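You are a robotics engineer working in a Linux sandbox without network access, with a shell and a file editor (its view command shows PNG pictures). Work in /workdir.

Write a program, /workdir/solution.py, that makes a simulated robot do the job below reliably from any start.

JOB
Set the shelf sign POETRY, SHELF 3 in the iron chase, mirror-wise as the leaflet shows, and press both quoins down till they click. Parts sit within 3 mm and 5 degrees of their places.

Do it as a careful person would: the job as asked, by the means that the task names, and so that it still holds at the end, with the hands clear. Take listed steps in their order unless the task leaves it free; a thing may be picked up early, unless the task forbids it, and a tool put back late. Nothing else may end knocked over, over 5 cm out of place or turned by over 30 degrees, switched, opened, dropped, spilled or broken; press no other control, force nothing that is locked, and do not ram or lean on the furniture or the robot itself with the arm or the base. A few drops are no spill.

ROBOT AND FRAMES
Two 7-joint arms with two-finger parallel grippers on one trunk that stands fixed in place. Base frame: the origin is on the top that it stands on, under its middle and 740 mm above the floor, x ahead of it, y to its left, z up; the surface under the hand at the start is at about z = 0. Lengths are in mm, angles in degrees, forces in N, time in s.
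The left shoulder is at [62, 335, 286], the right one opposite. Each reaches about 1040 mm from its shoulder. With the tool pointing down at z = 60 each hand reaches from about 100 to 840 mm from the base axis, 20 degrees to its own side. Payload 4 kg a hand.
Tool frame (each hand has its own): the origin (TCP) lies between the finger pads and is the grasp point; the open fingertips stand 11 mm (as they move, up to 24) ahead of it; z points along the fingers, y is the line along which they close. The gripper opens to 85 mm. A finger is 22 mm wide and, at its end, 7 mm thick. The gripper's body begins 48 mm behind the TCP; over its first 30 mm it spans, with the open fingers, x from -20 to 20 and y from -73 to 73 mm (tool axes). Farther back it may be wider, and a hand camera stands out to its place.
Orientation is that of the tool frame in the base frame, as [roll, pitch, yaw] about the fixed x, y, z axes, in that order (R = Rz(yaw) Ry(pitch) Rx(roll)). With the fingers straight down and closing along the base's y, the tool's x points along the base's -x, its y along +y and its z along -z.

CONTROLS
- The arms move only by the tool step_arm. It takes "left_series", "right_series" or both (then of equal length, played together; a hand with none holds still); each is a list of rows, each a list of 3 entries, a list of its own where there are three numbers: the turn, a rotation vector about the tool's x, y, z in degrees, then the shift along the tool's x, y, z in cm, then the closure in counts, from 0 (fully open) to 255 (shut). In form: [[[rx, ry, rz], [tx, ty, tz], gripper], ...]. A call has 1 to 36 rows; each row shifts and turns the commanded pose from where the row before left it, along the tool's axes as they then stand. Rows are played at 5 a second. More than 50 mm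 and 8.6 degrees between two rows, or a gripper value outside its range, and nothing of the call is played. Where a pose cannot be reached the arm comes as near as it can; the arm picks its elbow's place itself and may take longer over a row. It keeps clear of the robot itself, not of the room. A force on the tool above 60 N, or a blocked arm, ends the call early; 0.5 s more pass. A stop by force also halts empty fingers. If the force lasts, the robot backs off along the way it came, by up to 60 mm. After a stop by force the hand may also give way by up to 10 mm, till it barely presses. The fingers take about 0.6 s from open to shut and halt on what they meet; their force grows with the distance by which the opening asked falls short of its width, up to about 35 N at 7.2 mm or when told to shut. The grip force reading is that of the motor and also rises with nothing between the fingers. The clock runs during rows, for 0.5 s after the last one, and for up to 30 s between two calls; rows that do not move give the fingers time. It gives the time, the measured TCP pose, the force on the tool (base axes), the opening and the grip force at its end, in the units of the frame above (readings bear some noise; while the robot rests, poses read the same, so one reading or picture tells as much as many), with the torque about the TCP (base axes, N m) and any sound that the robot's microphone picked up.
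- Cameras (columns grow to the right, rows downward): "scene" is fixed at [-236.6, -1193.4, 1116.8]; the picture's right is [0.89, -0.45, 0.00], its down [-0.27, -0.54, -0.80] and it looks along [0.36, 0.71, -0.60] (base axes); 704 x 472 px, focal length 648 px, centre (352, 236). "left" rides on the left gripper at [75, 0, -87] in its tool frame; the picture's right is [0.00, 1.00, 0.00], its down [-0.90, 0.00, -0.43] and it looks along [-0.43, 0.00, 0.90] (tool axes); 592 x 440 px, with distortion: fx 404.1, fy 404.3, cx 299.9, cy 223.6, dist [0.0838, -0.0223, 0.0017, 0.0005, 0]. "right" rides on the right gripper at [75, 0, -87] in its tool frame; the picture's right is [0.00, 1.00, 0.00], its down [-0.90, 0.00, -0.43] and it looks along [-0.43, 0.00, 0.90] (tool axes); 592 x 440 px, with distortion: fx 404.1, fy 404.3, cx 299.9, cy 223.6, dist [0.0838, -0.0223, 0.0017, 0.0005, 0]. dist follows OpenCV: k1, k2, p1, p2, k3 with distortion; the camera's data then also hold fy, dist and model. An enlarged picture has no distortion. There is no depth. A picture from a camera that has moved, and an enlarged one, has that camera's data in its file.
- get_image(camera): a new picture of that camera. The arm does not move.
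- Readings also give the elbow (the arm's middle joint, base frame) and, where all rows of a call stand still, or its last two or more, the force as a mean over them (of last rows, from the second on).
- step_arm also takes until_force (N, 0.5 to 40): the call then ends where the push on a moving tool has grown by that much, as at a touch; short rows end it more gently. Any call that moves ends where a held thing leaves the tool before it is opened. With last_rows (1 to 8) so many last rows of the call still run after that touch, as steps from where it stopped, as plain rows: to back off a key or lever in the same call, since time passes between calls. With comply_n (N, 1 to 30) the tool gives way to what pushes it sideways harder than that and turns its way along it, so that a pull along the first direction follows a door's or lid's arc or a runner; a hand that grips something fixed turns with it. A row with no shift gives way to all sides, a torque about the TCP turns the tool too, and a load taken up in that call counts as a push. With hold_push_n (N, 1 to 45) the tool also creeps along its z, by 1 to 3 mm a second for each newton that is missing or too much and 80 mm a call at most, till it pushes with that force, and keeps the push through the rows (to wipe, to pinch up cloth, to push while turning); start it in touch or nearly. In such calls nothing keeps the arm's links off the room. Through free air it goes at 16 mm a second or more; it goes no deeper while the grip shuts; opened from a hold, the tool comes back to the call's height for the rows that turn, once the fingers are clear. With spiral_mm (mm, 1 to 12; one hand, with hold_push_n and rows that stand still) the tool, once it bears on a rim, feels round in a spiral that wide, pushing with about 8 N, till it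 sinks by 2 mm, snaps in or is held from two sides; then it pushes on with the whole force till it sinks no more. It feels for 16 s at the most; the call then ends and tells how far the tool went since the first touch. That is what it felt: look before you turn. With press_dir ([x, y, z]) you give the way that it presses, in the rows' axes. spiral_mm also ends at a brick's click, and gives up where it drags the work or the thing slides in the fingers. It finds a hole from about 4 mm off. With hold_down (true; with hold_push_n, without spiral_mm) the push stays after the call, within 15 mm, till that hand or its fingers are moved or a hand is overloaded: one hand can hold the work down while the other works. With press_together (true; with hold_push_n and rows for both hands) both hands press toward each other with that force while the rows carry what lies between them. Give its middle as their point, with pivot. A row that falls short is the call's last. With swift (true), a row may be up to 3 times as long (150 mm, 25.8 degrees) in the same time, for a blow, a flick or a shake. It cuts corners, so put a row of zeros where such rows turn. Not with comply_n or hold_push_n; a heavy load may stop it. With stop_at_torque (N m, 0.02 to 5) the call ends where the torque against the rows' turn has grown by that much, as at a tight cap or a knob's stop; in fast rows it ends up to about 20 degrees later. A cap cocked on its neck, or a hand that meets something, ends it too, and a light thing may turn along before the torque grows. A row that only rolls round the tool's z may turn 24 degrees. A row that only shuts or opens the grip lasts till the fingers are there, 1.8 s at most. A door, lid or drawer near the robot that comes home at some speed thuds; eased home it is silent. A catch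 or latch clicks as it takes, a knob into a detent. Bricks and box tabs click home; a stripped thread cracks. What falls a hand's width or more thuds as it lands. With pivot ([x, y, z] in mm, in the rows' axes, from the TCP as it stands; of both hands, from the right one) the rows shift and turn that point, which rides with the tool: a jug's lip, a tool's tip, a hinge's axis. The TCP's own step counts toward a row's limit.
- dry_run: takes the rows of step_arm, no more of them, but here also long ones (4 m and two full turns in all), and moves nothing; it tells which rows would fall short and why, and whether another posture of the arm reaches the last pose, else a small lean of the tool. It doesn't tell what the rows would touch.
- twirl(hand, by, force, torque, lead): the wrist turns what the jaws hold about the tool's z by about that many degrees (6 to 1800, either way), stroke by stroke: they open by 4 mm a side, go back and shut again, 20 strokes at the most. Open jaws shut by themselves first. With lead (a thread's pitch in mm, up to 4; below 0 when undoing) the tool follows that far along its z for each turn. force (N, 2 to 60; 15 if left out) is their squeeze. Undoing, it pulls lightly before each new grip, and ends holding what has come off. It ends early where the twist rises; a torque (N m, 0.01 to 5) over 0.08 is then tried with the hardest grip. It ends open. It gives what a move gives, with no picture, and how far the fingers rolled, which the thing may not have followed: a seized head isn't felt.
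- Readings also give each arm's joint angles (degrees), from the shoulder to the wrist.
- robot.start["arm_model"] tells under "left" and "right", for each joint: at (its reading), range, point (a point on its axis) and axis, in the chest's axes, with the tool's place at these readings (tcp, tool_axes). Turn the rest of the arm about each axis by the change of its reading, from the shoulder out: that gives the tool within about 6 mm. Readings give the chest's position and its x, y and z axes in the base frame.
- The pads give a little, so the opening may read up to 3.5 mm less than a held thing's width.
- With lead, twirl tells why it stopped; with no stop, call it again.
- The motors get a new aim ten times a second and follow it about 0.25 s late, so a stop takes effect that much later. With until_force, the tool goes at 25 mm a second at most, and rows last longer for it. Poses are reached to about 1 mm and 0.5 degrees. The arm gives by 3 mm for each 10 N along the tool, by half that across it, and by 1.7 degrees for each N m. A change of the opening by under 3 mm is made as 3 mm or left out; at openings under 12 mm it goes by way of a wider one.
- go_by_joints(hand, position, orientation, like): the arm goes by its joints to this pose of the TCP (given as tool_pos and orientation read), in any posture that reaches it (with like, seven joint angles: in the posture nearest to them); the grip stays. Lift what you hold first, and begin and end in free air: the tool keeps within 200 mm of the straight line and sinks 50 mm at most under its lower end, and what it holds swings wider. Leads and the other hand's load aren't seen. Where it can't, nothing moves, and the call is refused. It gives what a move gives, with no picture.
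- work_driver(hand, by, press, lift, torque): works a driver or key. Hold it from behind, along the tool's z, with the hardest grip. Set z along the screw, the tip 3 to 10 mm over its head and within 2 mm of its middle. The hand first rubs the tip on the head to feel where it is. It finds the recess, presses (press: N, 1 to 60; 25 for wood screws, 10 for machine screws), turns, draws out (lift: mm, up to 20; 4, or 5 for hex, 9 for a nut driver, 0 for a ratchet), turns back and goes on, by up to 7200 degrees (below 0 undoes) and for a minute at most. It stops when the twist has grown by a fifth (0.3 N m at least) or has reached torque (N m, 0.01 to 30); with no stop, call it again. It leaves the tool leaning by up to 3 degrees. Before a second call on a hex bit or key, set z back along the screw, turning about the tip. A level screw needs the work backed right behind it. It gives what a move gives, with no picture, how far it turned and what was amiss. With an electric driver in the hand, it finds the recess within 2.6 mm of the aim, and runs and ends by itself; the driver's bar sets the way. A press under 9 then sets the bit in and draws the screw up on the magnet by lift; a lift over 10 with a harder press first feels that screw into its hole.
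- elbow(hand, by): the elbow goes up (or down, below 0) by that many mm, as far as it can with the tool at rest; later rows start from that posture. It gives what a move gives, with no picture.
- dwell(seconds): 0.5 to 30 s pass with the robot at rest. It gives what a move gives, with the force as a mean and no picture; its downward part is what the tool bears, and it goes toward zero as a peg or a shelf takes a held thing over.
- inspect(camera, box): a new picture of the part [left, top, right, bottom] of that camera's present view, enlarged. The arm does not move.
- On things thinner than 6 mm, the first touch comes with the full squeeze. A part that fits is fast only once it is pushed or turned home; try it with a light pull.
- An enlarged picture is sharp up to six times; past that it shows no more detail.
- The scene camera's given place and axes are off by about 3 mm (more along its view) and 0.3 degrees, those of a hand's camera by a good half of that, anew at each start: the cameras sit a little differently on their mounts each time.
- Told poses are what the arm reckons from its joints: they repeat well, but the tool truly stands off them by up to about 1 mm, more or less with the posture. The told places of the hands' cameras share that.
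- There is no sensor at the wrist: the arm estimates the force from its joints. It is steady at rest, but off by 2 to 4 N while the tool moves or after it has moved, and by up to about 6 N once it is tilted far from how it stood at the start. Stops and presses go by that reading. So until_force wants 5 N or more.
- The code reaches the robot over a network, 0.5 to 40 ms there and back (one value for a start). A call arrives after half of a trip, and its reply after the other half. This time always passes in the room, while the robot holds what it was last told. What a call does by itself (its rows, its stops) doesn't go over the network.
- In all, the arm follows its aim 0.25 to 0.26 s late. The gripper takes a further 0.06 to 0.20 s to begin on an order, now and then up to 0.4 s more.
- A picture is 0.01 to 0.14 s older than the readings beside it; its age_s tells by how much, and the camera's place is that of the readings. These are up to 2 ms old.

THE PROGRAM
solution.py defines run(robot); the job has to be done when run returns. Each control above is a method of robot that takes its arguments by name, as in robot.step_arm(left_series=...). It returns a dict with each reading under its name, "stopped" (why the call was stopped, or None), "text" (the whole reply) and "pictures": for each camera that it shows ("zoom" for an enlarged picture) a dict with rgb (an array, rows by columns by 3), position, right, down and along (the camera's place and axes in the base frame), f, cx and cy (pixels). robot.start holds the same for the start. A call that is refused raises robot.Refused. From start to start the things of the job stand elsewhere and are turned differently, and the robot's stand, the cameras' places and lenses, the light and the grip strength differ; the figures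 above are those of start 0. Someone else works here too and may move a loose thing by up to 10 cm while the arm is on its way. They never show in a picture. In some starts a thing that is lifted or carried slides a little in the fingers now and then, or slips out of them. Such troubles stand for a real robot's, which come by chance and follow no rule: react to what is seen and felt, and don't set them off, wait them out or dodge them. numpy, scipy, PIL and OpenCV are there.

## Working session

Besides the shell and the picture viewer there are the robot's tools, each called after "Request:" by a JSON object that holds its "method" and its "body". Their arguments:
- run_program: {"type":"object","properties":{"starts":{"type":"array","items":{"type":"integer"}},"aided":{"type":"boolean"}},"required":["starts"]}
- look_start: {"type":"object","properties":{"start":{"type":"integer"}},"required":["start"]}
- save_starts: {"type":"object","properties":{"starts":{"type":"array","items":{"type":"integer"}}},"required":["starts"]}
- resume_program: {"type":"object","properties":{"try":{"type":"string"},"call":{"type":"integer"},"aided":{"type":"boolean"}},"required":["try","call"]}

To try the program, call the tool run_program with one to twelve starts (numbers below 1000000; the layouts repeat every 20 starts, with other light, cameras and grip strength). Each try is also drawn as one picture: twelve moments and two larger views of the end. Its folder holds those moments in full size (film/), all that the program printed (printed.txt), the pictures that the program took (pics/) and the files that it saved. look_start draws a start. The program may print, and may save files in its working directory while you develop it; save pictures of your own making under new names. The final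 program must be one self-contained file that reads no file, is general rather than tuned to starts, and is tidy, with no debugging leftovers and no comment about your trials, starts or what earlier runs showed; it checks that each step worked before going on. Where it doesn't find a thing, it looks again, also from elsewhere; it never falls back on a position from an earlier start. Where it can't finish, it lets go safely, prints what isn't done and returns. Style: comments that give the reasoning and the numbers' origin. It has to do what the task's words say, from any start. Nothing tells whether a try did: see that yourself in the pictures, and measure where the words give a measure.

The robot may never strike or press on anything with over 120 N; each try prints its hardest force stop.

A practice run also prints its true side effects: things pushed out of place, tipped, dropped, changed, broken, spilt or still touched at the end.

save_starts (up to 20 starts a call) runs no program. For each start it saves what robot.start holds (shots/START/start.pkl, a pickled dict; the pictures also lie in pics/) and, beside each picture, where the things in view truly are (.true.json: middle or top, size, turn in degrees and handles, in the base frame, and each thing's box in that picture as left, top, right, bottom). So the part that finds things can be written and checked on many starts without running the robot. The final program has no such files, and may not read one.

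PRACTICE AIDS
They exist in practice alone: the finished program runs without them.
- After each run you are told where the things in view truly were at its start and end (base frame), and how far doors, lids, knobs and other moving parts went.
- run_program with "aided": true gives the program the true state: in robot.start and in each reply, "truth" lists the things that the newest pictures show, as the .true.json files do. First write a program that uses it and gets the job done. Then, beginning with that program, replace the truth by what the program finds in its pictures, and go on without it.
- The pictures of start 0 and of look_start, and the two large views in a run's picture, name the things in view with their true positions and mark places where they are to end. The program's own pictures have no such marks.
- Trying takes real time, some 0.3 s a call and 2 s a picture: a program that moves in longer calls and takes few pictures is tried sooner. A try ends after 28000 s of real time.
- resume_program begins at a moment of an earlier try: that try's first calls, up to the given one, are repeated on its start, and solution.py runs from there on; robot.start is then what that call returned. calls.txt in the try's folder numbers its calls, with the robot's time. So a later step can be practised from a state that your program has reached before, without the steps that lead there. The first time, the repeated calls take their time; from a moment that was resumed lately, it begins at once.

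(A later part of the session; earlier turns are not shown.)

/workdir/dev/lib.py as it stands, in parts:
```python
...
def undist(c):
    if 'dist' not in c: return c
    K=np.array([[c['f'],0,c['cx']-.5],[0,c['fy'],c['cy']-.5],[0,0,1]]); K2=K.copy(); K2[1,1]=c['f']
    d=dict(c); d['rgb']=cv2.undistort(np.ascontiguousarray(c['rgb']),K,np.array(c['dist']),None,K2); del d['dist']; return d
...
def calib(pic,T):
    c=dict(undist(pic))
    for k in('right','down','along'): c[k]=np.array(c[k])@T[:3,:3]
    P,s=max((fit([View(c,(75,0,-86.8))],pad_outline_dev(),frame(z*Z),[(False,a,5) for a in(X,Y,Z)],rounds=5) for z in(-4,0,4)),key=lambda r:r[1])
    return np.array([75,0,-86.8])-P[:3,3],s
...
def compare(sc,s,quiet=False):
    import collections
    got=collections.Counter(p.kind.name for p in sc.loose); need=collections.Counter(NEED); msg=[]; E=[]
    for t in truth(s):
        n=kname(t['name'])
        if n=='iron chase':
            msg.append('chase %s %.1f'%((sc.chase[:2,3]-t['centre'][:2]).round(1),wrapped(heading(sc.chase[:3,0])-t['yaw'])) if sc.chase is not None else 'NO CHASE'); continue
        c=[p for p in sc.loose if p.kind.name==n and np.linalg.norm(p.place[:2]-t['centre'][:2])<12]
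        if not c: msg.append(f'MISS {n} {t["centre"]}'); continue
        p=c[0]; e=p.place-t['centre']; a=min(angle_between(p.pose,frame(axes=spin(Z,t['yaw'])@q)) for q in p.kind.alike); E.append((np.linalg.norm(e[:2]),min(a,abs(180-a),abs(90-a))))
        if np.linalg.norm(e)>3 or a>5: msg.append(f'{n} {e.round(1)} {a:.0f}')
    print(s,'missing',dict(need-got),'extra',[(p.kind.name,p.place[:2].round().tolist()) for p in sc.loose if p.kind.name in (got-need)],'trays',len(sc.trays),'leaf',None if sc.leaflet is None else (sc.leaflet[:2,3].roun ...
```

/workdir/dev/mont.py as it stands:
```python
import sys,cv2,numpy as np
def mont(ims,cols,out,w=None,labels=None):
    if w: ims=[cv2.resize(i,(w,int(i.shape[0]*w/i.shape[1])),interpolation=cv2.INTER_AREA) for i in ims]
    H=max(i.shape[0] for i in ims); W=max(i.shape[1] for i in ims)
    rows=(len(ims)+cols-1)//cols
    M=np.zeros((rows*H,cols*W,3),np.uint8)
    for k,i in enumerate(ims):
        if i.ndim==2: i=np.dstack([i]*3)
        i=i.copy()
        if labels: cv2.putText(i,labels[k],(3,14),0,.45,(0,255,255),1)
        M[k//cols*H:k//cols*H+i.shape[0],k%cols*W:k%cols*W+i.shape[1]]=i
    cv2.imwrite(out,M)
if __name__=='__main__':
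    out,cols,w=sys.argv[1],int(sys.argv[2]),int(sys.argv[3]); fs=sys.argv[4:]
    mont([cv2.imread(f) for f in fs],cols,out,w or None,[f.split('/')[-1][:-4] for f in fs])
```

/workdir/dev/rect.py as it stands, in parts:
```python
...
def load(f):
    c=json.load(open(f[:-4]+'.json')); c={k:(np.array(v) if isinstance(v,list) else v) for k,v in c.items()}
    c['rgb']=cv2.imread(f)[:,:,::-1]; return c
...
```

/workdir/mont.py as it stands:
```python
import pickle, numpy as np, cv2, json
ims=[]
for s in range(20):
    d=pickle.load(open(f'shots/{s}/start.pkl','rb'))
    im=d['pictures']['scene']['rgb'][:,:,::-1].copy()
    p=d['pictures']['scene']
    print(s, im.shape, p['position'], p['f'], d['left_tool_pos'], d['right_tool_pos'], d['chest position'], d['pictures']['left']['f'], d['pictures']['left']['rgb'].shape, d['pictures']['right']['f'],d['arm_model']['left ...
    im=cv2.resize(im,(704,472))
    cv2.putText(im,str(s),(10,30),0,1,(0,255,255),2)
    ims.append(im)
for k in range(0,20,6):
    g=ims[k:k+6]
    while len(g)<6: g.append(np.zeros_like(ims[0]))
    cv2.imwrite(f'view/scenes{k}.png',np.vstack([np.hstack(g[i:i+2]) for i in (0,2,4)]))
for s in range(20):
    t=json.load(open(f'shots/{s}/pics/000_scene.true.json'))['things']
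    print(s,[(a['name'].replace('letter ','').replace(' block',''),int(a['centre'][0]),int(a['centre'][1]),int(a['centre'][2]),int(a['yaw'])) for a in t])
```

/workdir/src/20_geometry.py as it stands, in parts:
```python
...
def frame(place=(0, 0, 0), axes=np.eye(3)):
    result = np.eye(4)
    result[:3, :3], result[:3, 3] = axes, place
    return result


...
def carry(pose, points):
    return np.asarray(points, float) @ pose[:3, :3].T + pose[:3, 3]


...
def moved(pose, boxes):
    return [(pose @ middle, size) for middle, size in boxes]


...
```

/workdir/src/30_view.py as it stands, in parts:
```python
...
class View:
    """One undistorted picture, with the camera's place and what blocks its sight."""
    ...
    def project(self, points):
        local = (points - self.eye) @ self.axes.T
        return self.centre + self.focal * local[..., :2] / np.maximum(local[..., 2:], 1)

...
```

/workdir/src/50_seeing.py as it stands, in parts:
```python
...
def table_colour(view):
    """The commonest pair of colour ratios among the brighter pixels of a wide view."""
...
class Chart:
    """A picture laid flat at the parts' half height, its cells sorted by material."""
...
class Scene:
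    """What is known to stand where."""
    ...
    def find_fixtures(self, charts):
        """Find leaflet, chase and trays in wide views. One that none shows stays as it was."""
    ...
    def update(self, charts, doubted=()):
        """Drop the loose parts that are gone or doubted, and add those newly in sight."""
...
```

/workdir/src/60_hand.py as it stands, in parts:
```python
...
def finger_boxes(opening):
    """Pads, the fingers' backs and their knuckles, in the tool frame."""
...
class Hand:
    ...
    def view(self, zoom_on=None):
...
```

Request:
{"method": "run_program", "body": {"starts": [2,6,7,8,13,14,15,16,17,18,19,12]}}

```text
start 2: the program ran to its end; ended at 24 s after 24 calls; force stops 0; side effects: none; picture: runs/013_start2/film.png
truly, at the start (base frame, mm): iron chase middle [375.0, 86.0, 8.0], turned -95.0 degrees; narrow quad middle [640.0, 379.0, 9.0], turned -11.0 degrees; letter p block middle [258.0, -178.0, 12.0], turned 42.0 degrees; letter o block middle [462.0, -276.0, 18.0], turned 8.0 degrees; letter e block middle [522.0, 204.0, 12.0], turned 147.0 degrees; letter t block middle [313.0, -195.0, 12.0], turned 71.0 degrees; letter r block middle [245.0, -31.0, 12.0], turned 134.0 degrees; letter y block middle [249.0, 61.0, 12.0], turned 175.0 degrees; narrow quad middle [192.0, -283.0, 9.0], turned 138.0 degrees; long reglet middle [495.0, 86.0, 9.0], turned -89.0 degrees; letter s block middle [575.0, -262.0, 12.0], turned -154.0 degrees; letter h block middle [298.0, 536.0, 12.0], turned -167.0 degrees; letter e block middle [197.0, 336.0, 12.0], turned 163.0 degrees; letter l block middle [382.0, 424.0, 18.0], turned -54.0 degrees; letter f block middle [444.0, 377.0, 18.0], turned -111.0 degrees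; word space block middle [144.0, 217.0, 9.0], turned 143.0 degrees
truly, at the end (base frame, mm): iron chase middle [375.0, 86.0, 8.0], turned -95.0 degrees; narrow quad middle [640.0, 379.0, 9.0], turned -11.0 degrees; letter p block middle [258.0, -178.0, 12.0], turned 42.0 degrees; letter o block middle [462.0, -276.0, 18.0], turned 8.0 degrees; letter e block middle [522.0, 204.0, 12.0], turned 147.0 degrees; letter t block middle [313.0, -195.0, 12.0], turned 71.0 degrees; letter r block middle [245.0, -31.0, 12.0], turned 134.0 degrees; letter y block middle [249.0, 61.0, 12.0], turned 175.0 degrees; narrow quad middle [192.0, -283.0, 9.0], turned 138.0 degrees; long reglet middle [495.0, 86.0, 9.0], turned -89.0 degrees; letter s block middle [575.0, -262.0, 12.0], turned -154.0 degrees; letter h block middle [298.0, 536.0, 12.0], turned -167.0 degrees; letter e block middle [197.0, 336.0, 12.0], turned 163.0 degrees; letter l block middle [382.0, 424.0, 18.0], turned -54.0 degrees; letter f block middle [444.0, 377.0, 18.0], turned -111.0 degrees; word space block middle [144.0, 217.0, 9.0], turned 143.0 degrees
[array([ 74.8,   0.1, -87. ]), array([ 74.4,   0.4, -86.8])] 23.5

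start 6: the program ran to its end; ended at 26 s after 24 calls; force stops 0; side effects: none; picture: runs/013_start6/film.png
truly, at the start (base frame, mm): iron chase middle [296.0, 18.0, 8.0], turned -88.0 degrees; narrow quad middle [333.0, 156.0, 9.0], turned -115.0 degrees; letter p block middle [393.0, -337.0, 18.0], turned 44.0 degrees; letter o block middle [479.0, -427.0, 12.0], turned 79.0 degrees; letter e block middle [381.0, 354.0, 18.0], turned -9.0 degrees; letter t block middle [44.0, -113.0, 12.0], turned 43.0 degrees; letter y block middle [411.0, -422.0, 12.0], turned 105.0 degrees; narrow quad middle [514.0, -324.0, 9.0], turned -45.0 degrees; long reglet middle [424.0, 11.0, 9.0], turned 81.0 degrees; letter s block middle [222.0, -378.0, 12.0], turned -34.0 degrees; letter h block middle [455.0, 125.0, 12.0], turned 81.0 degrees; letter e block middle [263.0, 194.0, 12.0], turned 127.0 degrees; letter l block middle [181.0, 226.0, 12.0], turned -61.0 degrees; letter f block middle [165.0, 73.0, 12.0], turned 31.0 degrees; word space block middle [249.0, 457.0, 9.0], turned -38.0 degrees; figure three block middle [356.0, -160.0, 18.0], turned -20.0 degrees
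truly, at the end (base frame, mm): iron chase middle [296.0, 18.0, 8.0], turned -88.0 degrees; narrow quad middle [333.0, 156.0, 9.0], turned -115.0 degrees; letter p block middle [393.0, -337.0, 18.0], turned 44.0 degrees; letter o block middle [479.0, -427.0, 12.0], turned 79.0 degrees; letter e block middle [381.0, 354.0, 18.0], turned -9.0 degrees; letter t block middle [44.0, -113.0, 12.0], turned 43.0 degrees; letter y block middle [411.0, -422.0, 12.0], turned 105.0 degrees; narrow quad middle [514.0, -324.0, 9.0], turned -45.0 degrees; long reglet middle [424.0, 11.0, 9.0], turned 81.0 degrees; letter s block middle [222.0, -378.0, 12.0], turned -34.0 degrees; letter h block middle [455.0, 125.0, 12.0], turned 81.0 degrees; letter e block middle [263.0, 194.0, 12.0], turned 127.0 degrees; letter l block middle [181.0, 226.0, 12.0], turned -61.0 degrees; letter f block middle [165.0, 73.0, 12.0], turned 31.0 degrees; word space block middle [249.0, 457.0, 9.0], turned -38.0 degrees; figure three block middle [356.0, -160.0, 18.0], turned -20.0 degrees
[array([ 75.7,  -1.4, -85.3]), array([ 74.1,   0.1, -88.8])] 26.2

start 7: the program ran to its end; ended at 29 s after 25 calls; force stops 0; side effects: none; picture: runs/013_start7/film.png
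truly, at the start (base frame, mm): iron chase middle [326.0, 81.0, 8.0], turned -91.0 degrees; narrow quad middle [356.0, 398.0, 15.0], turned -149.0 degrees; letter p block middle [364.0, -381.0, 12.0], turned -100.0 degrees; letter o block middle [572.0, -209.0, 12.0], turned 7.0 degrees; letter e block middle [199.0, 482.0, 12.0], turned -113.0 degrees; letter t block middle [54.0, 108.0, 12.0], turned 106.0 degrees; letter r block middle [179.0, -73.0, 12.0], turned 119.0 degrees; letter y block middle [515.0, -179.0, 12.0], turned 82.0 degrees; narrow quad middle [403.0, -298.0, 15.0], turned -114.0 degrees; long reglet middle [429.0, 106.0, 9.0], turned -86.0 degrees; letter s block middle [180.0, -152.0, 12.0], turned 40.0 degrees; letter h block middle [159.0, 342.0, 12.0], turned -160.0 degrees; letter e block middle [298.0, 540.0, 12.0], turned 125.0 degrees; letter l block middle [514.0, 397.0, 12.0], turned 111.0 degrees; letter f block middle [244.0, 425.0, 12.0], turned -2.0 degrees; word space block middle [206.0, 121.0, 9.0], turned -156.0 degrees
truly, at the end (base frame, mm): iron chase middle [326.0, 81.0, 8.0], turned -91.0 degrees; narrow quad middle [356.0, 398.0, 15.0], turned -149.0 degrees; letter p block middle [364.0, -381.0, 12.0], turned -100.0 degrees; letter o block middle [572.0, -209.0, 12.0], turned 7.0 degrees; letter e block middle [199.0, 482.0, 12.0], turned -113.0 degrees; letter t block middle [54.0, 108.0, 12.0], turned 106.0 degrees; letter r block middle [179.0, -73.0, 12.0], turned 119.0 degrees; letter y block middle [515.0, -179.0, 12.0], turned 82.0 degrees; narrow quad middle [403.0, -298.0, 15.0], turned -114.0 degrees; long reglet middle [429.0, 106.0, 9.0], turned -86.0 degrees; letter s block middle [180.0, -152.0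, 12.0], turned 40.0 degrees; letter h block middle [159.0, 342.0, 12.0], turned -160.0 degrees; letter e block middle [298.0, 540.0, 12.0], turned 125.0 degrees; letter l block middle [514.0, 397.0, 12.0], turned 111.0 degrees; letter f block middle [244.0, 425.0, 12.0], turned -2.0 degrees; figure three block middle [448.0, -378.0, 12.0], turned -124.0 degrees
[array([ 76. ,   0.1, -89.6]), array([ 74.2,  -1.6, -87.1])] 29.2

start 8: the program ran to its end; ended at 21 s after 24 calls; force stops 0; side effects: none; picture: runs/013_start8/film.png
truly, at the start (base frame, mm): iron chase middle [379.0, -48.0, 8.0], turned -88.0 degrees; narrow quad middle [406.0, 256.0, 15.0], turned -28.0 degrees; letter p block middle [271.0, -63.0, 12.0], turned -129.0 degrees; letter o block middle [537.0, -297.0, 12.0], turned -4.0 degrees; letter e block middle [527.0, 36.0, 12.0], turned -54.0 degrees; letter t block middle [355.0, -363.0, 18.0], turned -137.0 degrees; letter r block middle [569.0, -387.0, 12.0], turned -101.0 degrees; letter y block middle [175.0, -295.0, 12.0], turned 92.0 degrees; narrow quad middle [634.0, -345.0, 9.0], turned 169.0 degrees; long reglet middle [489.0, -88.0, 9.0], turned -86.0 degrees; letter s block middle [261.0, -471.0, 12.0], turned -161.0 degrees; letter h block middle [204.0, 136.0, 12.0], turned -132.0 degrees; letter e block middle [540.0, 320.0, 12.0], turned 174.0 degrees; letter l block middle [337.0, 384.0, 12.0], turned -130.0 degrees; letter f block middle [218.0, 193.0, 12.0], turned -163.0 degrees; word space block middle [256.0, 21.0, 9.0], turned -133.0 degrees
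truly, at the end (base frame, mm): iron chase middle [379.0, -48.0, 8.0], turned -88.0 degrees; narrow quad middle [406.0, 256.0, 15.0], turned -28.0 degrees; letter p block middle [271.0, -63.0, 12.0], turned -129.0 degrees; letter o block middle [537.0, -297.0, 12.0], turned -4.0 degrees; letter e block middle [527.0, 36.0, 12.0], turned -54.0 degrees; letter t block middle [355.0, -363.0, 18.0], turned -137.0 degrees; letter r block middle [569.0, -387.0, 12.0], turned -101.0 degrees; letter y block middle [175.0, -295.0, 12.0], turned 92.0 degrees; narrow quad middle [634.0, -345.0, 9.0], turned 169.0 degrees; long reglet middle [489.0, -88.0, 9.0], turned -86.0 degrees; letter s block middle [261.0, -471.0, 12.0], turned -161.0 degrees; letter h block middle [204.0, 136.0, 12.0], turned -132.0 degrees; letter e block middle [540.0, 320.0, 12.0], turned 174.0 degrees; letter l block middle [337.0, 384.0, 12.0], turned -130.0 degrees; letter f block middle [218.0, 193.0, 12.0], turned -163.0 degrees; word space block middle [256.0, 21.0, 9.0], turned -133.0 degrees
[array([ 75.4,   1.1, -88.2]), array([ 76.5,  -0.9, -87.1])] 20.7

start 13: the program ran to its end; ended at 23 s after 24 calls; force stops 0; side effects: none; picture: runs/013_start13/film.png
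truly, at the start (base frame, mm): iron chase middle [368.0, 41.0, 8.0], turned -89.0 degrees; narrow quad middle [641.0, 251.0, 9.0], turned -152.0 degrees; letter p block middle [385.0, -266.0, 18.0], turned 14.0 degrees; letter o block middle [251.0, -282.0, 12.0], turned -75.0 degrees; letter e block middle [507.0, 148.0, 12.0], turned -127.0 degrees; letter t block middle [199.0, -64.0, 12.0], turned 12.0 degrees; letter r block middle [450.0, -214.0, 18.0], turned -60.0 degrees; letter y block middle [311.0, -390.0, 12.0], turned 164.0 degrees; narrow quad middle [576.0, -342.0, 9.0], turned 127.0 degrees; long reglet middle [490.0, 27.0, 9.0], turned -88.0 degrees; letter s block middle [312.0, -238.0, 12.0], turned -132.0 degrees; letter h block middle [214.0, 18.0, 12.0], turned -80.0 degrees; letter e block middle [556.0, 341.0, 12.0], turned -178.0 degrees; letter l block middle [232.0, 224.0, 12.0], turned -34.0 degrees; letter f block middle [530.0, 208.0, 12.0], turned -118.0 degrees; word space block middle [296.0, 248.0, 9.0], turned -168.0 degrees
truly, at the end (base frame, mm): iron chase middle [368.0, 41.0, 8.0], turned -89.0 degrees; narrow quad middle [641.0, 251.0, 9.0], turned -152.0 degrees; letter p block middle [385.0, -266.0, 18.0], turned 14.0 degrees; letter o block middle [251.0, -282.0, 12.0], turned -75.0 degrees; letter e block middle [507.0, 148.0, 12.0], turned -127.0 degrees; letter t block middle [199.0, -64.0, 12.0], turned 12.0 degrees; letter r block middle [450.0, -214.0, 18.0], turned -60.0 degrees; letter y block middle [311.0, -390.0, 12.0], turned 164.0 degrees; narrow quad middle [576.0, -342.0, 9.0], turned 127.0 degrees; long reglet middle [490.0, 27.0, 9.0], turned -88.0 degrees; letter s block middle [312.0, -238.0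, 12.0], turned -132.0 degrees; letter h block middle [214.0, 18.0, 12.0], turned -80.0 degrees; letter e block middle [556.0, 341.0, 12.0], turned -178.0 degrees; letter l block middle [232.0, 224.0, 12.0], turned -34.0 degrees; letter f block middle [530.0, 208.0, 12.0], turned -118.0 degrees; word space block middle [296.0, 248.0, 9.0], turned -168.0 degrees
[array([ 74.7,  -0.2, -84.5]), array([ 74.4,  -0.3, -85.7])] 22.8

start 14: the program ran to its end; ended at 22 s after 24 calls; force stops 0; side effects: none; picture: runs/013_start14/film.png
truly, at the start (base frame, mm): iron chase middle [330.0, 78.0, 8.0], turned -91.0 degrees; narrow quad middle [492.0, 180.0, 9.0], turned -90.0 degrees; letter p block middle [503.0, -298.0, 12.0], turned 123.0 degrees; letter o block middle [138.0, -103.0, 12.0], turned -90.0 degrees; letter e block middle [83.0, 136.0, 12.0], turned 34.0 degrees; letter t block middle [84.0, 51.0, 12.0], turned 28.0 degrees; letter r block middle [240.0, -179.0, 12.0], turned 112.0 degrees; letter y block middle [413.0, -95.0, 18.0], turned 103.0 degrees; narrow quad middle [201.0, -91.0, 9.0], turned 107.0 degrees; long reglet middle [431.0, 112.0, 9.0], turned -89.0 degrees; letter s block middle [487.0, -110.0, 12.0], turned 76.0 degrees; letter h block middle [548.0, 395.0, 12.0], turned -136.0 degrees; letter e block middle [268.0, 237.0, 12.0], turned 10.0 degrees; letter l block middle [403.0, 395.0, 18.0], turned -42.0 degrees; letter f block middle [268.0, 319.0, 12.0], turned 167.0 degrees; word space block middle [193.0, 332.0, 9.0], turned 1.0 degrees
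truly, at the end (base frame, mm): iron chase middle [330.0, 78.0, 8.0], turned -91.0 degrees; narrow quad middle [492.0, 180.0, 9.0], turned -90.0 degrees; letter p block middle [503.0, -298.0, 12.0], turned 123.0 degrees; letter o block middle [138.0, -103.0, 12.0], turned -90.0 degrees; letter e block middle [83.0, 136.0, 12.0], turned 34.0 degrees; letter t block middle [84.0, 51.0, 12.0], turned 28.0 degrees; letter r block middle [240.0, -179.0, 12.0], turned 112.0 degrees; letter y block middle [413.0, -95.0, 18.0], turned 103.0 degrees; narrow quad middle [201.0, -91.0, 9.0], turned 107.0 degrees; long reglet middle [431.0, 112.0, 9.0], turned -89.0 degrees; letter s block middle [487.0, -110.0, 12.0], turned 76.0 degrees; letter h block middle [548.0, 395.0, 12.0], turned -136.0 degrees; letter e block middle [268.0, 237.0, 12.0], turned 10.0 degrees; letter l block middle [403.0, 395.0, 18.0], turned -42.0 degrees; letter f block middle [268.0, 319.0, 12.0], turned 167.0 degrees; word space block middle [193.0, 332.0, 9.0], turned 1.0 degrees
[array([ 75.1,   1.1, -84.5]), array([ 75.4,  -0.2, -86.9])] 21.8

start 15: the program ran to its end; ended at 30 s after 25 calls; force stops 0; side effects: none; picture: runs/013_start15/film.png
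truly, at the start (base frame, mm): iron chase middle [366.0, -74.0, 8.0], turned -86.0 degrees; narrow quad middle [421.0, 177.0, 15.0], turned -92.0 degrees; letter p block middle [425.0, -512.0, 12.0], turned -34.0 degrees; letter o block middle [515.0, -190.0, 12.0], turned 96.0 degrees; letter e block middle [159.0, 144.0, 12.0], turned -67.0 degrees; letter t block middle [243.0, 2.0, 12.0], turned -24.0 degrees; letter r block middle [457.0, -326.0, 18.0], turned 105.0 degrees; letter y block middle [231.0, -240.0, 12.0], turned -8.0 degrees; narrow quad middle [412.0, -359.0, 15.0], turned -161.0 degrees; long reglet middle [480.0, -70.0, 9.0], turned -89.0 degrees; letter s block middle [531.0, -274.0, 12.0], turned -161.0 degrees; letter h block middle [486.0, 80.0, 12.0], turned -1.0 degrees; letter e block middle [151.0, -83.0, 12.0], turned 108.0 degrees; letter l block middle [569.0, 177.0, 12.0], turned -135.0 degrees; letter f block middle [238.0, -55.0, 12.0], turned -128.0 degrees; word space block middle [241.0, -139.0, 9.0], turned -18.0 degrees
truly, at the end (base frame, mm): iron chase middle [366.0, -74.0, 8.0], turned -86.0 degrees; narrow quad middle [421.0, 177.0, 15.0], turned -92.0 degrees; letter p block middle [425.0, -512.0, 12.0], turned -34.0 degrees; letter o block middle [515.0, -190.0, 12.0], turned 96.0 degrees; letter e block middle [159.0, 144.0, 12.0], turned -67.0 degrees; letter t block middle [243.0, 2.0, 12.0], turned -24.0 degrees; letter r block middle [457.0, -326.0, 18.0], turned 105.0 degrees; letter y block middle [231.0, -240.0, 12.0], turned -8.0 degrees; narrow quad middle [412.0, -359.0, 15.0], turned -161.0 degrees; long reglet middle [480.0, -70.0, 9.0], turned -89.0 degrees; letter s block middle [531.0, -274.0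, 12.0], turned -161.0 degrees; letter h block middle [486.0, 80.0, 12.0], turned -1.0 degrees; letter e block middle [151.0, -83.0, 12.0], turned 108.0 degrees; letter l block middle [569.0, 177.0, 12.0], turned -135.0 degrees; letter f block middle [238.0, -55.0, 12.0], turned -128.0 degrees; word space block middle [241.0, -139.0, 9.0], turned -18.0 degrees
[array([ 75.3,   0.2, -88.8]), array([ 77.6,  -0.4, -88.8])] 30.0

start 16: the program ran to its end; ended at 28 s after 25 calls; force stops 0; side effects: none; picture: runs/013_start16/film.png
truly, at the start (base frame, mm): iron chase middle [365.0, 80.0, 8.0], turned -90.0 degrees; narrow quad middle [315.0, 316.0, 9.0], turned 167.0 degrees; letter p block middle [529.0, 170.0, 12.0], turned -19.0 degrees; letter o block middle [476.0, -263.0, 18.0], turned 175.0 degrees; letter e block middle [254.0, 378.0, 12.0], turned 162.0 degrees; letter t block middle [246.0, 85.0, 12.0], turned 140.0 degrees; letter y block middle [578.0, -270.0, 12.0], turned -76.0 degrees; narrow quad middle [304.0, -350.0, 9.0], turned -14.0 degrees; long reglet middle [471.0, 108.0, 9.0], turned -93.0 degrees; letter s block middle [543.0, -181.0, 12.0], turned -20.0 degrees; letter h block middle [324.0, 555.0, 12.0], turned -9.0 degrees; letter e block middle [222.0, 436.0, 12.0], turned 0.0 degrees; letter l block middle [208.0, 183.0, 12.0], turned 153.0 degrees; letter f block middle [307.0, 246.0, 12.0], turned 64.0 degrees; word space block middle [159.0, 339.0, 9.0], turned 93.0 degrees; figure three block middle [226.0, 26.0, 12.0], turned 48.0 degrees
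truly, at the end (base frame, mm): iron chase middle [365.0, 80.0, 8.0], turned -90.0 degrees; narrow quad middle [315.0, 316.0, 9.0], turned 167.0 degrees; letter p block middle [529.0, 170.0, 12.0], turned -19.0 degrees; letter o block middle [476.0, -263.0, 18.0], turned 175.0 degrees; letter e block middle [254.0, 378.0, 12.0], turned 162.0 degrees; letter t block middle [246.0, 85.0, 12.0], turned 140.0 degrees; letter r block middle [301.0, -238.0, 12.0], turned 95.0 degrees; letter y block middle [578.0, -270.0, 12.0], turned -76.0 degrees; narrow quad middle [304.0, -350.0, 9.0], turned -14.0 degrees; long reglet middle [471.0, 108.0, 9.0], turned -93.0 degrees; letter s block middle [543.0, -181.0, 12.0], turned -20.0 degrees; letter h block middle [324.0, 555.0, 12.0], turned -9.0 degrees; letter e block middle [222.0, 436.0, 12.0], turned 0.0 degrees; letter l block middle [208.0, 183.0, 12.0], turned 153.0 degrees; letter f block middle [307.0, 246.0, 12.0], turned 64.0 degrees; word space block middle [159.0, 339.0, 9.0], turned 93.0 degrees
[array([ 75.2,  -0.7, -87.3]), array([ 75.6,  -2.1, -87.4])] 27.9

start 17: the program ran to its end; ended at 23 s after 24 calls; force stops 0; side effects: none; picture: runs/013_start17/film.png
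truly, at the start (base frame, mm): iron chase middle [315.0, -20.0, 8.0], turned -90.0 degrees; narrow quad middle [263.0, 270.0, 9.0], turned -43.0 degrees; letter p block middle [306.0, -501.0, 12.0], turned 33.0 degrees; letter o block middle [245.0, -435.0, 12.0], turned -26.0 degrees; letter e block middle [181.0, 22.0, 12.0], turned -32.0 degrees; letter t block middle [209.0, -69.0, 12.0], turned 63.0 degrees; letter r block middle [244.0, -359.0, 12.0], turned 74.0 degrees; letter y block middle [396.0, -389.0, 18.0], turned 97.0 degrees; narrow quad middle [217.0, -288.0, 9.0], turned -35.0 degrees; long reglet middle [424.0, 8.0, 9.0], turned -83.0 degrees; letter s block middle [152.0, -181.0, 12.0], turned 107.0 degrees; letter h block middle [189.0, 352.0, 12.0], turned 148.0 degrees; letter e block middle [225.0, 186.0, 12.0], turned -49.0 degrees; letter l block middle [343.0, 117.0, 12.0], turned -76.0 degrees; letter f block middle [470.0, 119.0, 12.0], turned 32.0 degrees; word space block middle [161.0, 274.0, 9.0], turned -32.0 degrees
truly, at the end (base frame, mm): iron chase middle [315.0, -20.0, 8.0], turned -90.0 degrees; narrow quad middle [263.0, 270.0, 9.0], turned -43.0 degrees; letter p block middle [306.0, -501.0, 12.0], turned 33.0 degrees; letter o block middle [245.0, -435.0, 12.0], turned -26.0 degrees; letter e block middle [181.0, 22.0, 12.0], turned -32.0 degrees; letter t block middle [209.0, -69.0, 12.0], turned 63.0 degrees; letter r block middle [244.0, -359.0, 12.0], turned 74.0 degrees; letter y block middle [396.0, -389.0, 18.0], turned 97.0 degrees; narrow quad middle [217.0, -288.0, 9.0], turned -35.0 degrees; long reglet middle [424.0, 8.0, 9.0], turned -83.0 degrees; letter s block middle [152.0, -181.0, 12.0], turned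 107.0 degrees; letter h block middle [189.0, 352.0, 12.0], turned 148.0 degrees; letter e block middle [225.0, 186.0, 12.0], turned -49.0 degrees; letter l block middle [343.0, 117.0, 12.0], turned -76.0 degrees; letter f block middle [470.0, 119.0, 12.0], turned 32.0 degrees; word space block middle [161.0, 274.0, 9.0], turned -32.0 degrees
[array([ 75.5,   1.6, -83.1]), array([ 76.1,   0.3, -89.7])] 22.6

start 18: the program ran to its end; ended at 23 s after 24 calls; force stops 0; side effects: none; picture: runs/013_start18/film.png
truly, at the start (base frame, mm): iron chase middle [317.0, -30.0, 8.0], turned -93.0 degrees; narrow quad middle [197.0, 409.0, 9.0], turned -149.0 degrees; letter p block middle [494.0, -332.0, 12.0], turned 40.0 degrees; letter o block middle [134.0, -129.0, 12.0], turned -136.0 degrees; letter e block middle [596.0, 240.0, 12.0], turned -168.0 degrees; letter t block middle [193.0, -249.0, 12.0], turned -96.0 degrees; letter r block middle [277.0, -220.0, 12.0], turned 30.0 degrees; letter y block middle [367.0, -484.0, 12.0], turned 86.0 degrees; narrow quad middle [203.0, -75.0, 9.0], turned 68.0 degrees; long reglet middle [431.0, -42.0, 9.0], turned 89.0 degrees; letter s block middle [51.0, -211.0, 12.0], turned 78.0 degrees; letter h block middle [177.0, 132.0, 12.0], turned 116.0 degrees; letter e block middle [344.0, 323.0, 18.0], turned 64.0 degrees; letter l block middle [183.0, 236.0, 12.0], turned -13.0 degrees; letter f block middle [146.0, 298.0, 12.0], turned 104.0 degrees; word space block middle [86.0, 63.0, 9.0], turned -72.0 degrees
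truly, at the end (base frame, mm): iron chase middle [317.0, -30.0, 8.0], turned -93.0 degrees; narrow quad middle [197.0, 409.0, 9.0], turned -149.0 degrees; letter p block middle [494.0, -332.0, 12.0], turned 40.0 degrees; letter o block middle [134.0, -129.0, 12.0], turned -136.0 degrees; letter e block middle [596.0, 240.0, 12.0], turned -168.0 degrees; letter t block middle [193.0, -249.0, 12.0], turned -96.0 degrees; letter r block middle [277.0, -220.0, 12.0], turned 30.0 degrees; letter y block middle [367.0, -484.0, 12.0], turned 86.0 degrees; narrow quad middle [203.0, -75.0, 9.0], turned 68.0 degrees; long reglet middle [431.0, -42.0, 9.0], turned 89.0 degrees; letter s block middle [51.0, -211.0, 12.0], turned 78.0 degrees; letter h block middle [177.0, 132.0, 12.0], turned 116.0 degrees; letter e block middle [344.0, 323.0, 18.0], turned 64.0 degrees; letter l block middle [183.0, 236.0, 12.0], turned -13.0 degrees; letter f block middle [146.0, 298.0, 12.0], turned 104.0 degrees; word space block middle [86.0, 63.0, 9.0], turned -72.0 degrees
[array([ 73. ,   1.5, -85.8]), array([ 75.1,   0.1, -89.2])] 23.1

start 19: the program ran to its end; ended at 23 s after 24 calls; force stops 0; side effects: none; picture: runs/013_start19/film.png
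truly, at the start (base frame, mm): iron chase middle [359.0, 36.0, 8.0], turned -87.0 degrees; narrow quad middle [230.0, 93.0, 9.0], turned 121.0 degrees; letter p block middle [327.0, -172.0, 12.0], turned 152.0 degrees; letter e block middle [528.0, 242.0, 12.0], turned 174.0 degrees; letter t block middle [434.0, -467.0, 12.0], turned -4.0 degrees; letter r block middle [583.0, -318.0, 12.0], turned -86.0 degrees; letter y block middle [266.0, -140.0, 12.0], turned 119.0 degrees; narrow quad middle [417.0, -327.0, 15.0], turned 28.0 degrees; long reglet middle [141.0, 168.0, 9.0], turned 118.0 degrees; letter s block middle [474.0, -22.0, 12.0], turned -73.0 degrees; letter h block middle [189.0, 303.0, 12.0], turned 77.0 degrees; letter e block middle [308.0, 336.0, 12.0], turned -127.0 degrees; letter l block middle [406.0, 368.0, 18.0], turned 171.0 degrees; letter f block middle [296.0, 251.0, 12.0], turned -102.0 degrees; word space block middle [479.0, 122.0, 9.0], turned -77.0 degrees; figure three block middle [207.0, -295.0, 12.0], turned 92.0 degrees
truly, at the end (base frame, mm): iron chase middle [359.0, 36.0, 8.0], turned -87.0 degrees; narrow quad middle [230.0, 93.0, 9.0], turned 121.0 degrees; letter p block middle [327.0, -172.0, 12.0], turned 152.0 degrees; letter e block middle [528.0, 242.0, 12.0], turned 174.0 degrees; letter t block middle [434.0, -467.0, 12.0], turned -4.0 degrees; letter r block middle [583.0, -318.0, 12.0], turned -86.0 degrees; letter y block middle [266.0, -140.0, 12.0], turned 119.0 degrees; narrow quad middle [417.0, -327.0, 15.0], turned 28.0 degrees; long reglet middle [141.0, 168.0, 9.0], turned 118.0 degrees; letter s block middle [474.0, -22.0, 12.0], turned -73.0 degrees; letter h block middle [189.0, 303.0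, 12.0], turned 77.0 degrees; letter e block middle [308.0, 336.0, 12.0], turned -127.0 degrees; letter l block middle [406.0, 368.0, 18.0], turned 171.0 degrees; letter f block middle [296.0, 251.0, 12.0], turned -102.0 degrees; word space block middle [479.0, 122.0, 9.0], turned -77.0 degrees; figure three block middle [207.0, -295.0, 12.0], turned 92.0 degrees
[array([ 74.1,   1.2, -87.8]), array([ 77.6,   0. , -90.3])] 22.8

start 12: the program ran to its end; ended at 24 s after 24 calls; force stops 0; side effects: none; picture: runs/013_start12/film.png
truly, at the start (base frame, mm): iron chase middle [365.0, -20.0, 8.0], turned -90.0 degrees; narrow quad middle [532.0, 132.0, 9.0], turned 164.0 degrees; letter p block middle [527.0, -190.0, 12.0], turned -41.0 degrees; letter o block middle [420.0, -246.0, 18.0], turned 167.0 degrees; letter e block middle [214.0, 184.0, 12.0], turned -170.0 degrees; letter t block middle [504.0, -440.0, 12.0], turned 144.0 degrees; letter r block middle [516.0, -124.0, 12.0], turned 100.0 degrees; letter y block middle [472.0, -364.0, 18.0], turned 57.0 degrees; narrow quad middle [403.0, -198.0, 15.0], turned -13.0 degrees; long reglet middle [162.0, 86.0, 9.0], turned -26.0 degrees; letter s block middle [392.0, -331.0, 18.0], turned 82.0 degrees; letter h block middle [270.0, 398.0, 12.0], turned -64.0 degrees; letter e block middle [307.0, 128.0, 12.0], turned 79.0 degrees; letter l block middle [442.0, 282.0, 18.0], turned -5.0 degrees; letter f block middle [478.0, 16.0, 12.0], turned 104.0 degrees; word space block middle [225.0, -39.0, 9.0], turned -3.0 degrees
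truly, at the end (base frame, mm): iron chase middle [365.0, -20.0, 8.0], turned -90.0 degrees; narrow quad middle [532.0, 132.0, 9.0], turned 164.0 degrees; letter p block middle [527.0, -190.0, 12.0], turned -41.0 degrees; letter o block middle [420.0, -246.0, 18.0], turned 167.0 degrees; letter e block middle [214.0, 184.0, 12.0], turned -170.0 degrees; letter t block middle [504.0, -440.0, 12.0], turned 144.0 degrees; letter r block middle [516.0, -124.0, 12.0], turned 100.0 degrees; letter y block middle [472.0, -364.0, 18.0], turned 57.0 degrees; narrow quad middle [403.0, -198.0, 15.0], turned -13.0 degrees; long reglet middle [162.0, 86.0, 9.0], turned -26.0 degrees; letter s block middle [392.0, -331.0, 18.0], turned 82.0 degrees; letter h block middle [270.0, 398.0, 12.0], turned -64.0 degrees; letter e block middle [307.0, 128.0, 12.0], turned 79.0 degrees; letter l block middle [442.0, 282.0, 18.0], turned -5.0 degrees; letter f block middle [478.0, 16.0, 12.0], turned 104.0 degrees; word space block middle [225.0, -39.0, 9.0], turned -3.0 degrees
[array([ 74.6,  -1.2, -89.5]), array([ 75.3,  -1. , -86.9])] 23.6
```

```bash
cd /workdir; cat > dev/t_survey.py <<'E'
import sys; sys.path.insert(0,'/workdir/dev')
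from lib import *
def charts(s):
    C=[]
    if s<100:
        for name,c,T,eye,table,op in pickle.load(open(f'/workdir/runs/013_start{s}/data.pkl','rb')):
            v=View(c,carry(T,eye),moved(T,finger_boxes(op))); v.rgb=c['rgb']; C.append(Chart(v,table,v.eye,400,1.25))
        return C
    d=pickle.load(open(f'/workdir/runs/010_start{s}/data.pkl','rb')); tab={}
    for x in d:
        if x[0] in('left','right'):
            c=undist(x[1]); al,dn=c['along'],c['down']; R=np.array([-.43*al-.903*dn,c['right'],.903*al-.43*dn]).T; T=frame(c['position']-R@[75,0,-86.8],R)
            m,_=calib(c,T); v=View(c,carry(T,m),moved(T,finger_boxes(85))); v.rgb=c['rgb']
            tab.setdefault(x[0],table_colour(v)); C.append(Chart(v,tab[x[0]],v.eye,380,1.25))
    return C
def survey(s):
    C=charts(s); sc=Scene(); sc.find_fixtures(C); sc.update(C); return sc,C
if __name__=='__main__':
  for s in map(int,sys.argv[1:]):
    t=time.time(); sc,C=survey(s); compare(sc,s); print('   time',round(time.time()-t,1))
    pickle.dump((sc.chase,sc.leaflet,sc.trays,[(p.kind.name,p.pose) for p in sc.loose]),open(f'/workdir/dev/scenes/{s}.pkl','wb'))
E
mkdir -p dev/scenes; cat > dev/par.sh <<'E'
#!/bin/bash
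# usage: par.sh script args... ; splits args over two processes
s=$1; shift; a=("$@"); n=$(( (${#a[@]}+1)/2 ))
export OMP_NUM_THREADS=1 OPENBLAS_NUM_THREADS=1
python3 $s "${a[@]:0:n}" > /tmp/a.txt 2>&1 & python3 $s "${a[@]:n}" > /tmp/b.txt 2>&1; wait; cat /tmp/a.txt /tmp/b.txt
E
chmod +x dev/par.sh; sed -i "s/(sc.leaflet\[:2,3\].round(),round(heading(sc.leaflet\[:3,0\]),1))/(sc.leaflet[:2,3].round().tolist(),float(round(heading(sc.leaflet[:3,0]),1)))/" dev/lib.py; dev/par.sh dev/t_survey.py 2 6 7 8 12 13 14 15 16 17 18 19 | cut -c1-600
```

```text
2 missing {'quad': 1} extra [('something', [225.0, -539.0]), ('something', [644.0, 378.0])] trays 2 leaf ([569.0, 89.0], 2.2) err [2.4  1.14] [3.99 3.89] ['chase [1.6 0.4] -0.2', 'MISS quad [640.0, 379.0, 9.0]', 'P [-3.7 -0.8 -0.5] 1', 'O [-3.   0.7 -0.5] 1', 'R [-2.9 -0.6 -0.5] 2', 'quad [-4.  -0.  -0.5] 4', 'long reglet [ 3.1 -0.8 -0.5] 0', 'S [-3.   1.3 -0.5] 2']
   time 8.9
6 missing {} extra [] trays 2 leaf ([519.0, 43.0], -0.3) err [1.17 1.42] [1.97 3.14] ['chase [ 0. -0.] -0.3']
   time 9.0
7 missing {} extra [('something', [221.0, -538.0]), ('something', [689.0, 272.0])] trays 2 leaf ([517.0, 87.0], -0.6) err [1.77 0.94] [3.34 2.  ] ['chase [ 0.4 -0. ] -0.1', 'P [-0.1  3.3 -0.5] 1', 'O [-1.9  2.8 -0.5] 0']
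   time 8.2
8 missing {'long reglet': 1, 'quad': 1} extra [('something', [636.0, -350.0])] trays 2 leaf ([572.0, -71.0], -0.1) err [1.77 0.93] [3.15 2.89] ['chase [-1.5 -2.1] -0.6', 'O [-1.3 -2.9 -0.5] 0', 'Y [-0.8 -3.  -0.5] 0', 'MISS quad [634.0, -345.0, 9.0]']
   time 8.7
12 missing {} extra [] trays 2 leaf ([572.0, -20.0], 0.1) err [1.36 1.68] [2.35 6.09] ['chase [-1.   0.7] -0.3', 'word space [-1.2  2.  -0.5] 6']
   time 8.2
13 missing {'quad': 1} extra [('something', [644.0, 254.0])] trays 2 leaf ([567.0, -22.0], 1.6) err [1.47 0.76] [2.62 3.39] ['chase [0.5 1.2] -0.4', 'MISS quad [641.0, 251.0, 9.0]', 'quad [-1.4  1.5  8. ] 90']
   time 8.5
14 missing {} extra [('something', [186.0, -540.0])] trays 2 leaf ([526.0, 60.0], 0.5) err [1.41 1.17] [2.7  2.72] ['chase [-1.   0.3] -0.3']
   time 8.9
15 missing {} extra [] trays 2 leaf ([571.0, -80.0], 1.8) err [1.46 1.  ] [2.69 2.96] ['chase [ 0.8 -0.1] -0.0']
   time 9.0
16 missing {} extra [('something', [224.0, -541.0])] trays 2 leaf ([569.0, 84.0], 0.1) err [1.99 1.15] [2.79 3.94] ['chase [-0.2 -1.1] -0.0']
   time 8.0
17 missing {'E': 1} extra [('quad', [263.0, 270.0]), ('quad', [216.0, -288.0]), ('quad', [680.0, 211.0])] trays 2 leaf ([515.0, 4.0], 0.4) err [1.75 1.35] [10.71  4.36] ['chase [ 0.7 -0.2] -0.1', 'MISS E [225.0, 186.0, 12.0]', 'L [ 6.   8.9 -0.5] 176']
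   time 7.6
18 missing {} extra [('something', [694.0, 179.0])] trays 2 leaf ([524.0, -21.0], -0.1) err [1.89 0.62] [2.98 2.56] ['chase [ 0.8 -1.3] -0.1', 'E [ 3.   0.4 -0.5] 1', 'word space [ 2.7 -1.2  8. ] 90']
   time 8.1
19 missing {} extra [] trays 2 leaf ([568.0, 93.0], -1.4) err [1.29 0.5 ] [2.98 1.39] ['chase [ 0.5 -1.2] -0.4', 'E [ 2.8  1.  -0.5] 1', 'word space [ 1.2 -1.  -0.5] 90']
   time 8.7
```

```bash
cd /workdir; cat > dev/t2.py <<'E'
import sys; sys.path.insert(0,'/workdir/dev')
from t_survey import *
COL={'red':(0,0,255),'blue':(255,0,0),'brown':(20,70,140),'grey':(160,160,160),'wood':(0,220,255),'table':(0,80,0)}
def show(ch,mid,r):
    d=np.abs(ch.points[...,:2]-mid).max(-1)<r
    if not d.any(): return None
    ys,xs=np.nonzero(d); sl=np.s_[ys.min():ys.max()+1,xs.min():xs.max()+1]
    if ch.valid[sl].mean()<.5: return None
    im=cv2.remap(np.ascontiguousarray(ch.view.rgb[:,:,::-1]),ch.view.project(ch.points[sl]).astype(np.float32),None,cv2.INTER_LINEAR)
    m=np.zeros_like(im)
    for k,c in COL.items(): m[ch.masks[k][sl]&ch.valid[sl]]=c
    return cv2.resize(np.hstack([im,m])[::-1],(480,240),interpolation=cv2.INTER_NEAREST)
if __name__=='__main__':
  ims=[];L=[]
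  for s,mid,r in [(2,(640,379),50),(8,(520,-80),130),(17,(225,186),50),(17,(343,117),50),(17,(660,211),80),(2,(225,-539),60)]:
    sc,C=survey(s)
    C.sort(key=lambda c:np.linalg.norm(c.view.eye[:2]-mid))
    for ch in C[:2]:
        i=show(ch,mid,r)
        if i is not None: ims.append(i); L.append(f'{s} {mid}')
  mont(ims,3,'view/a.png',labels=L)
E
python3 dev/t2.py
```

```text
(no output)
```

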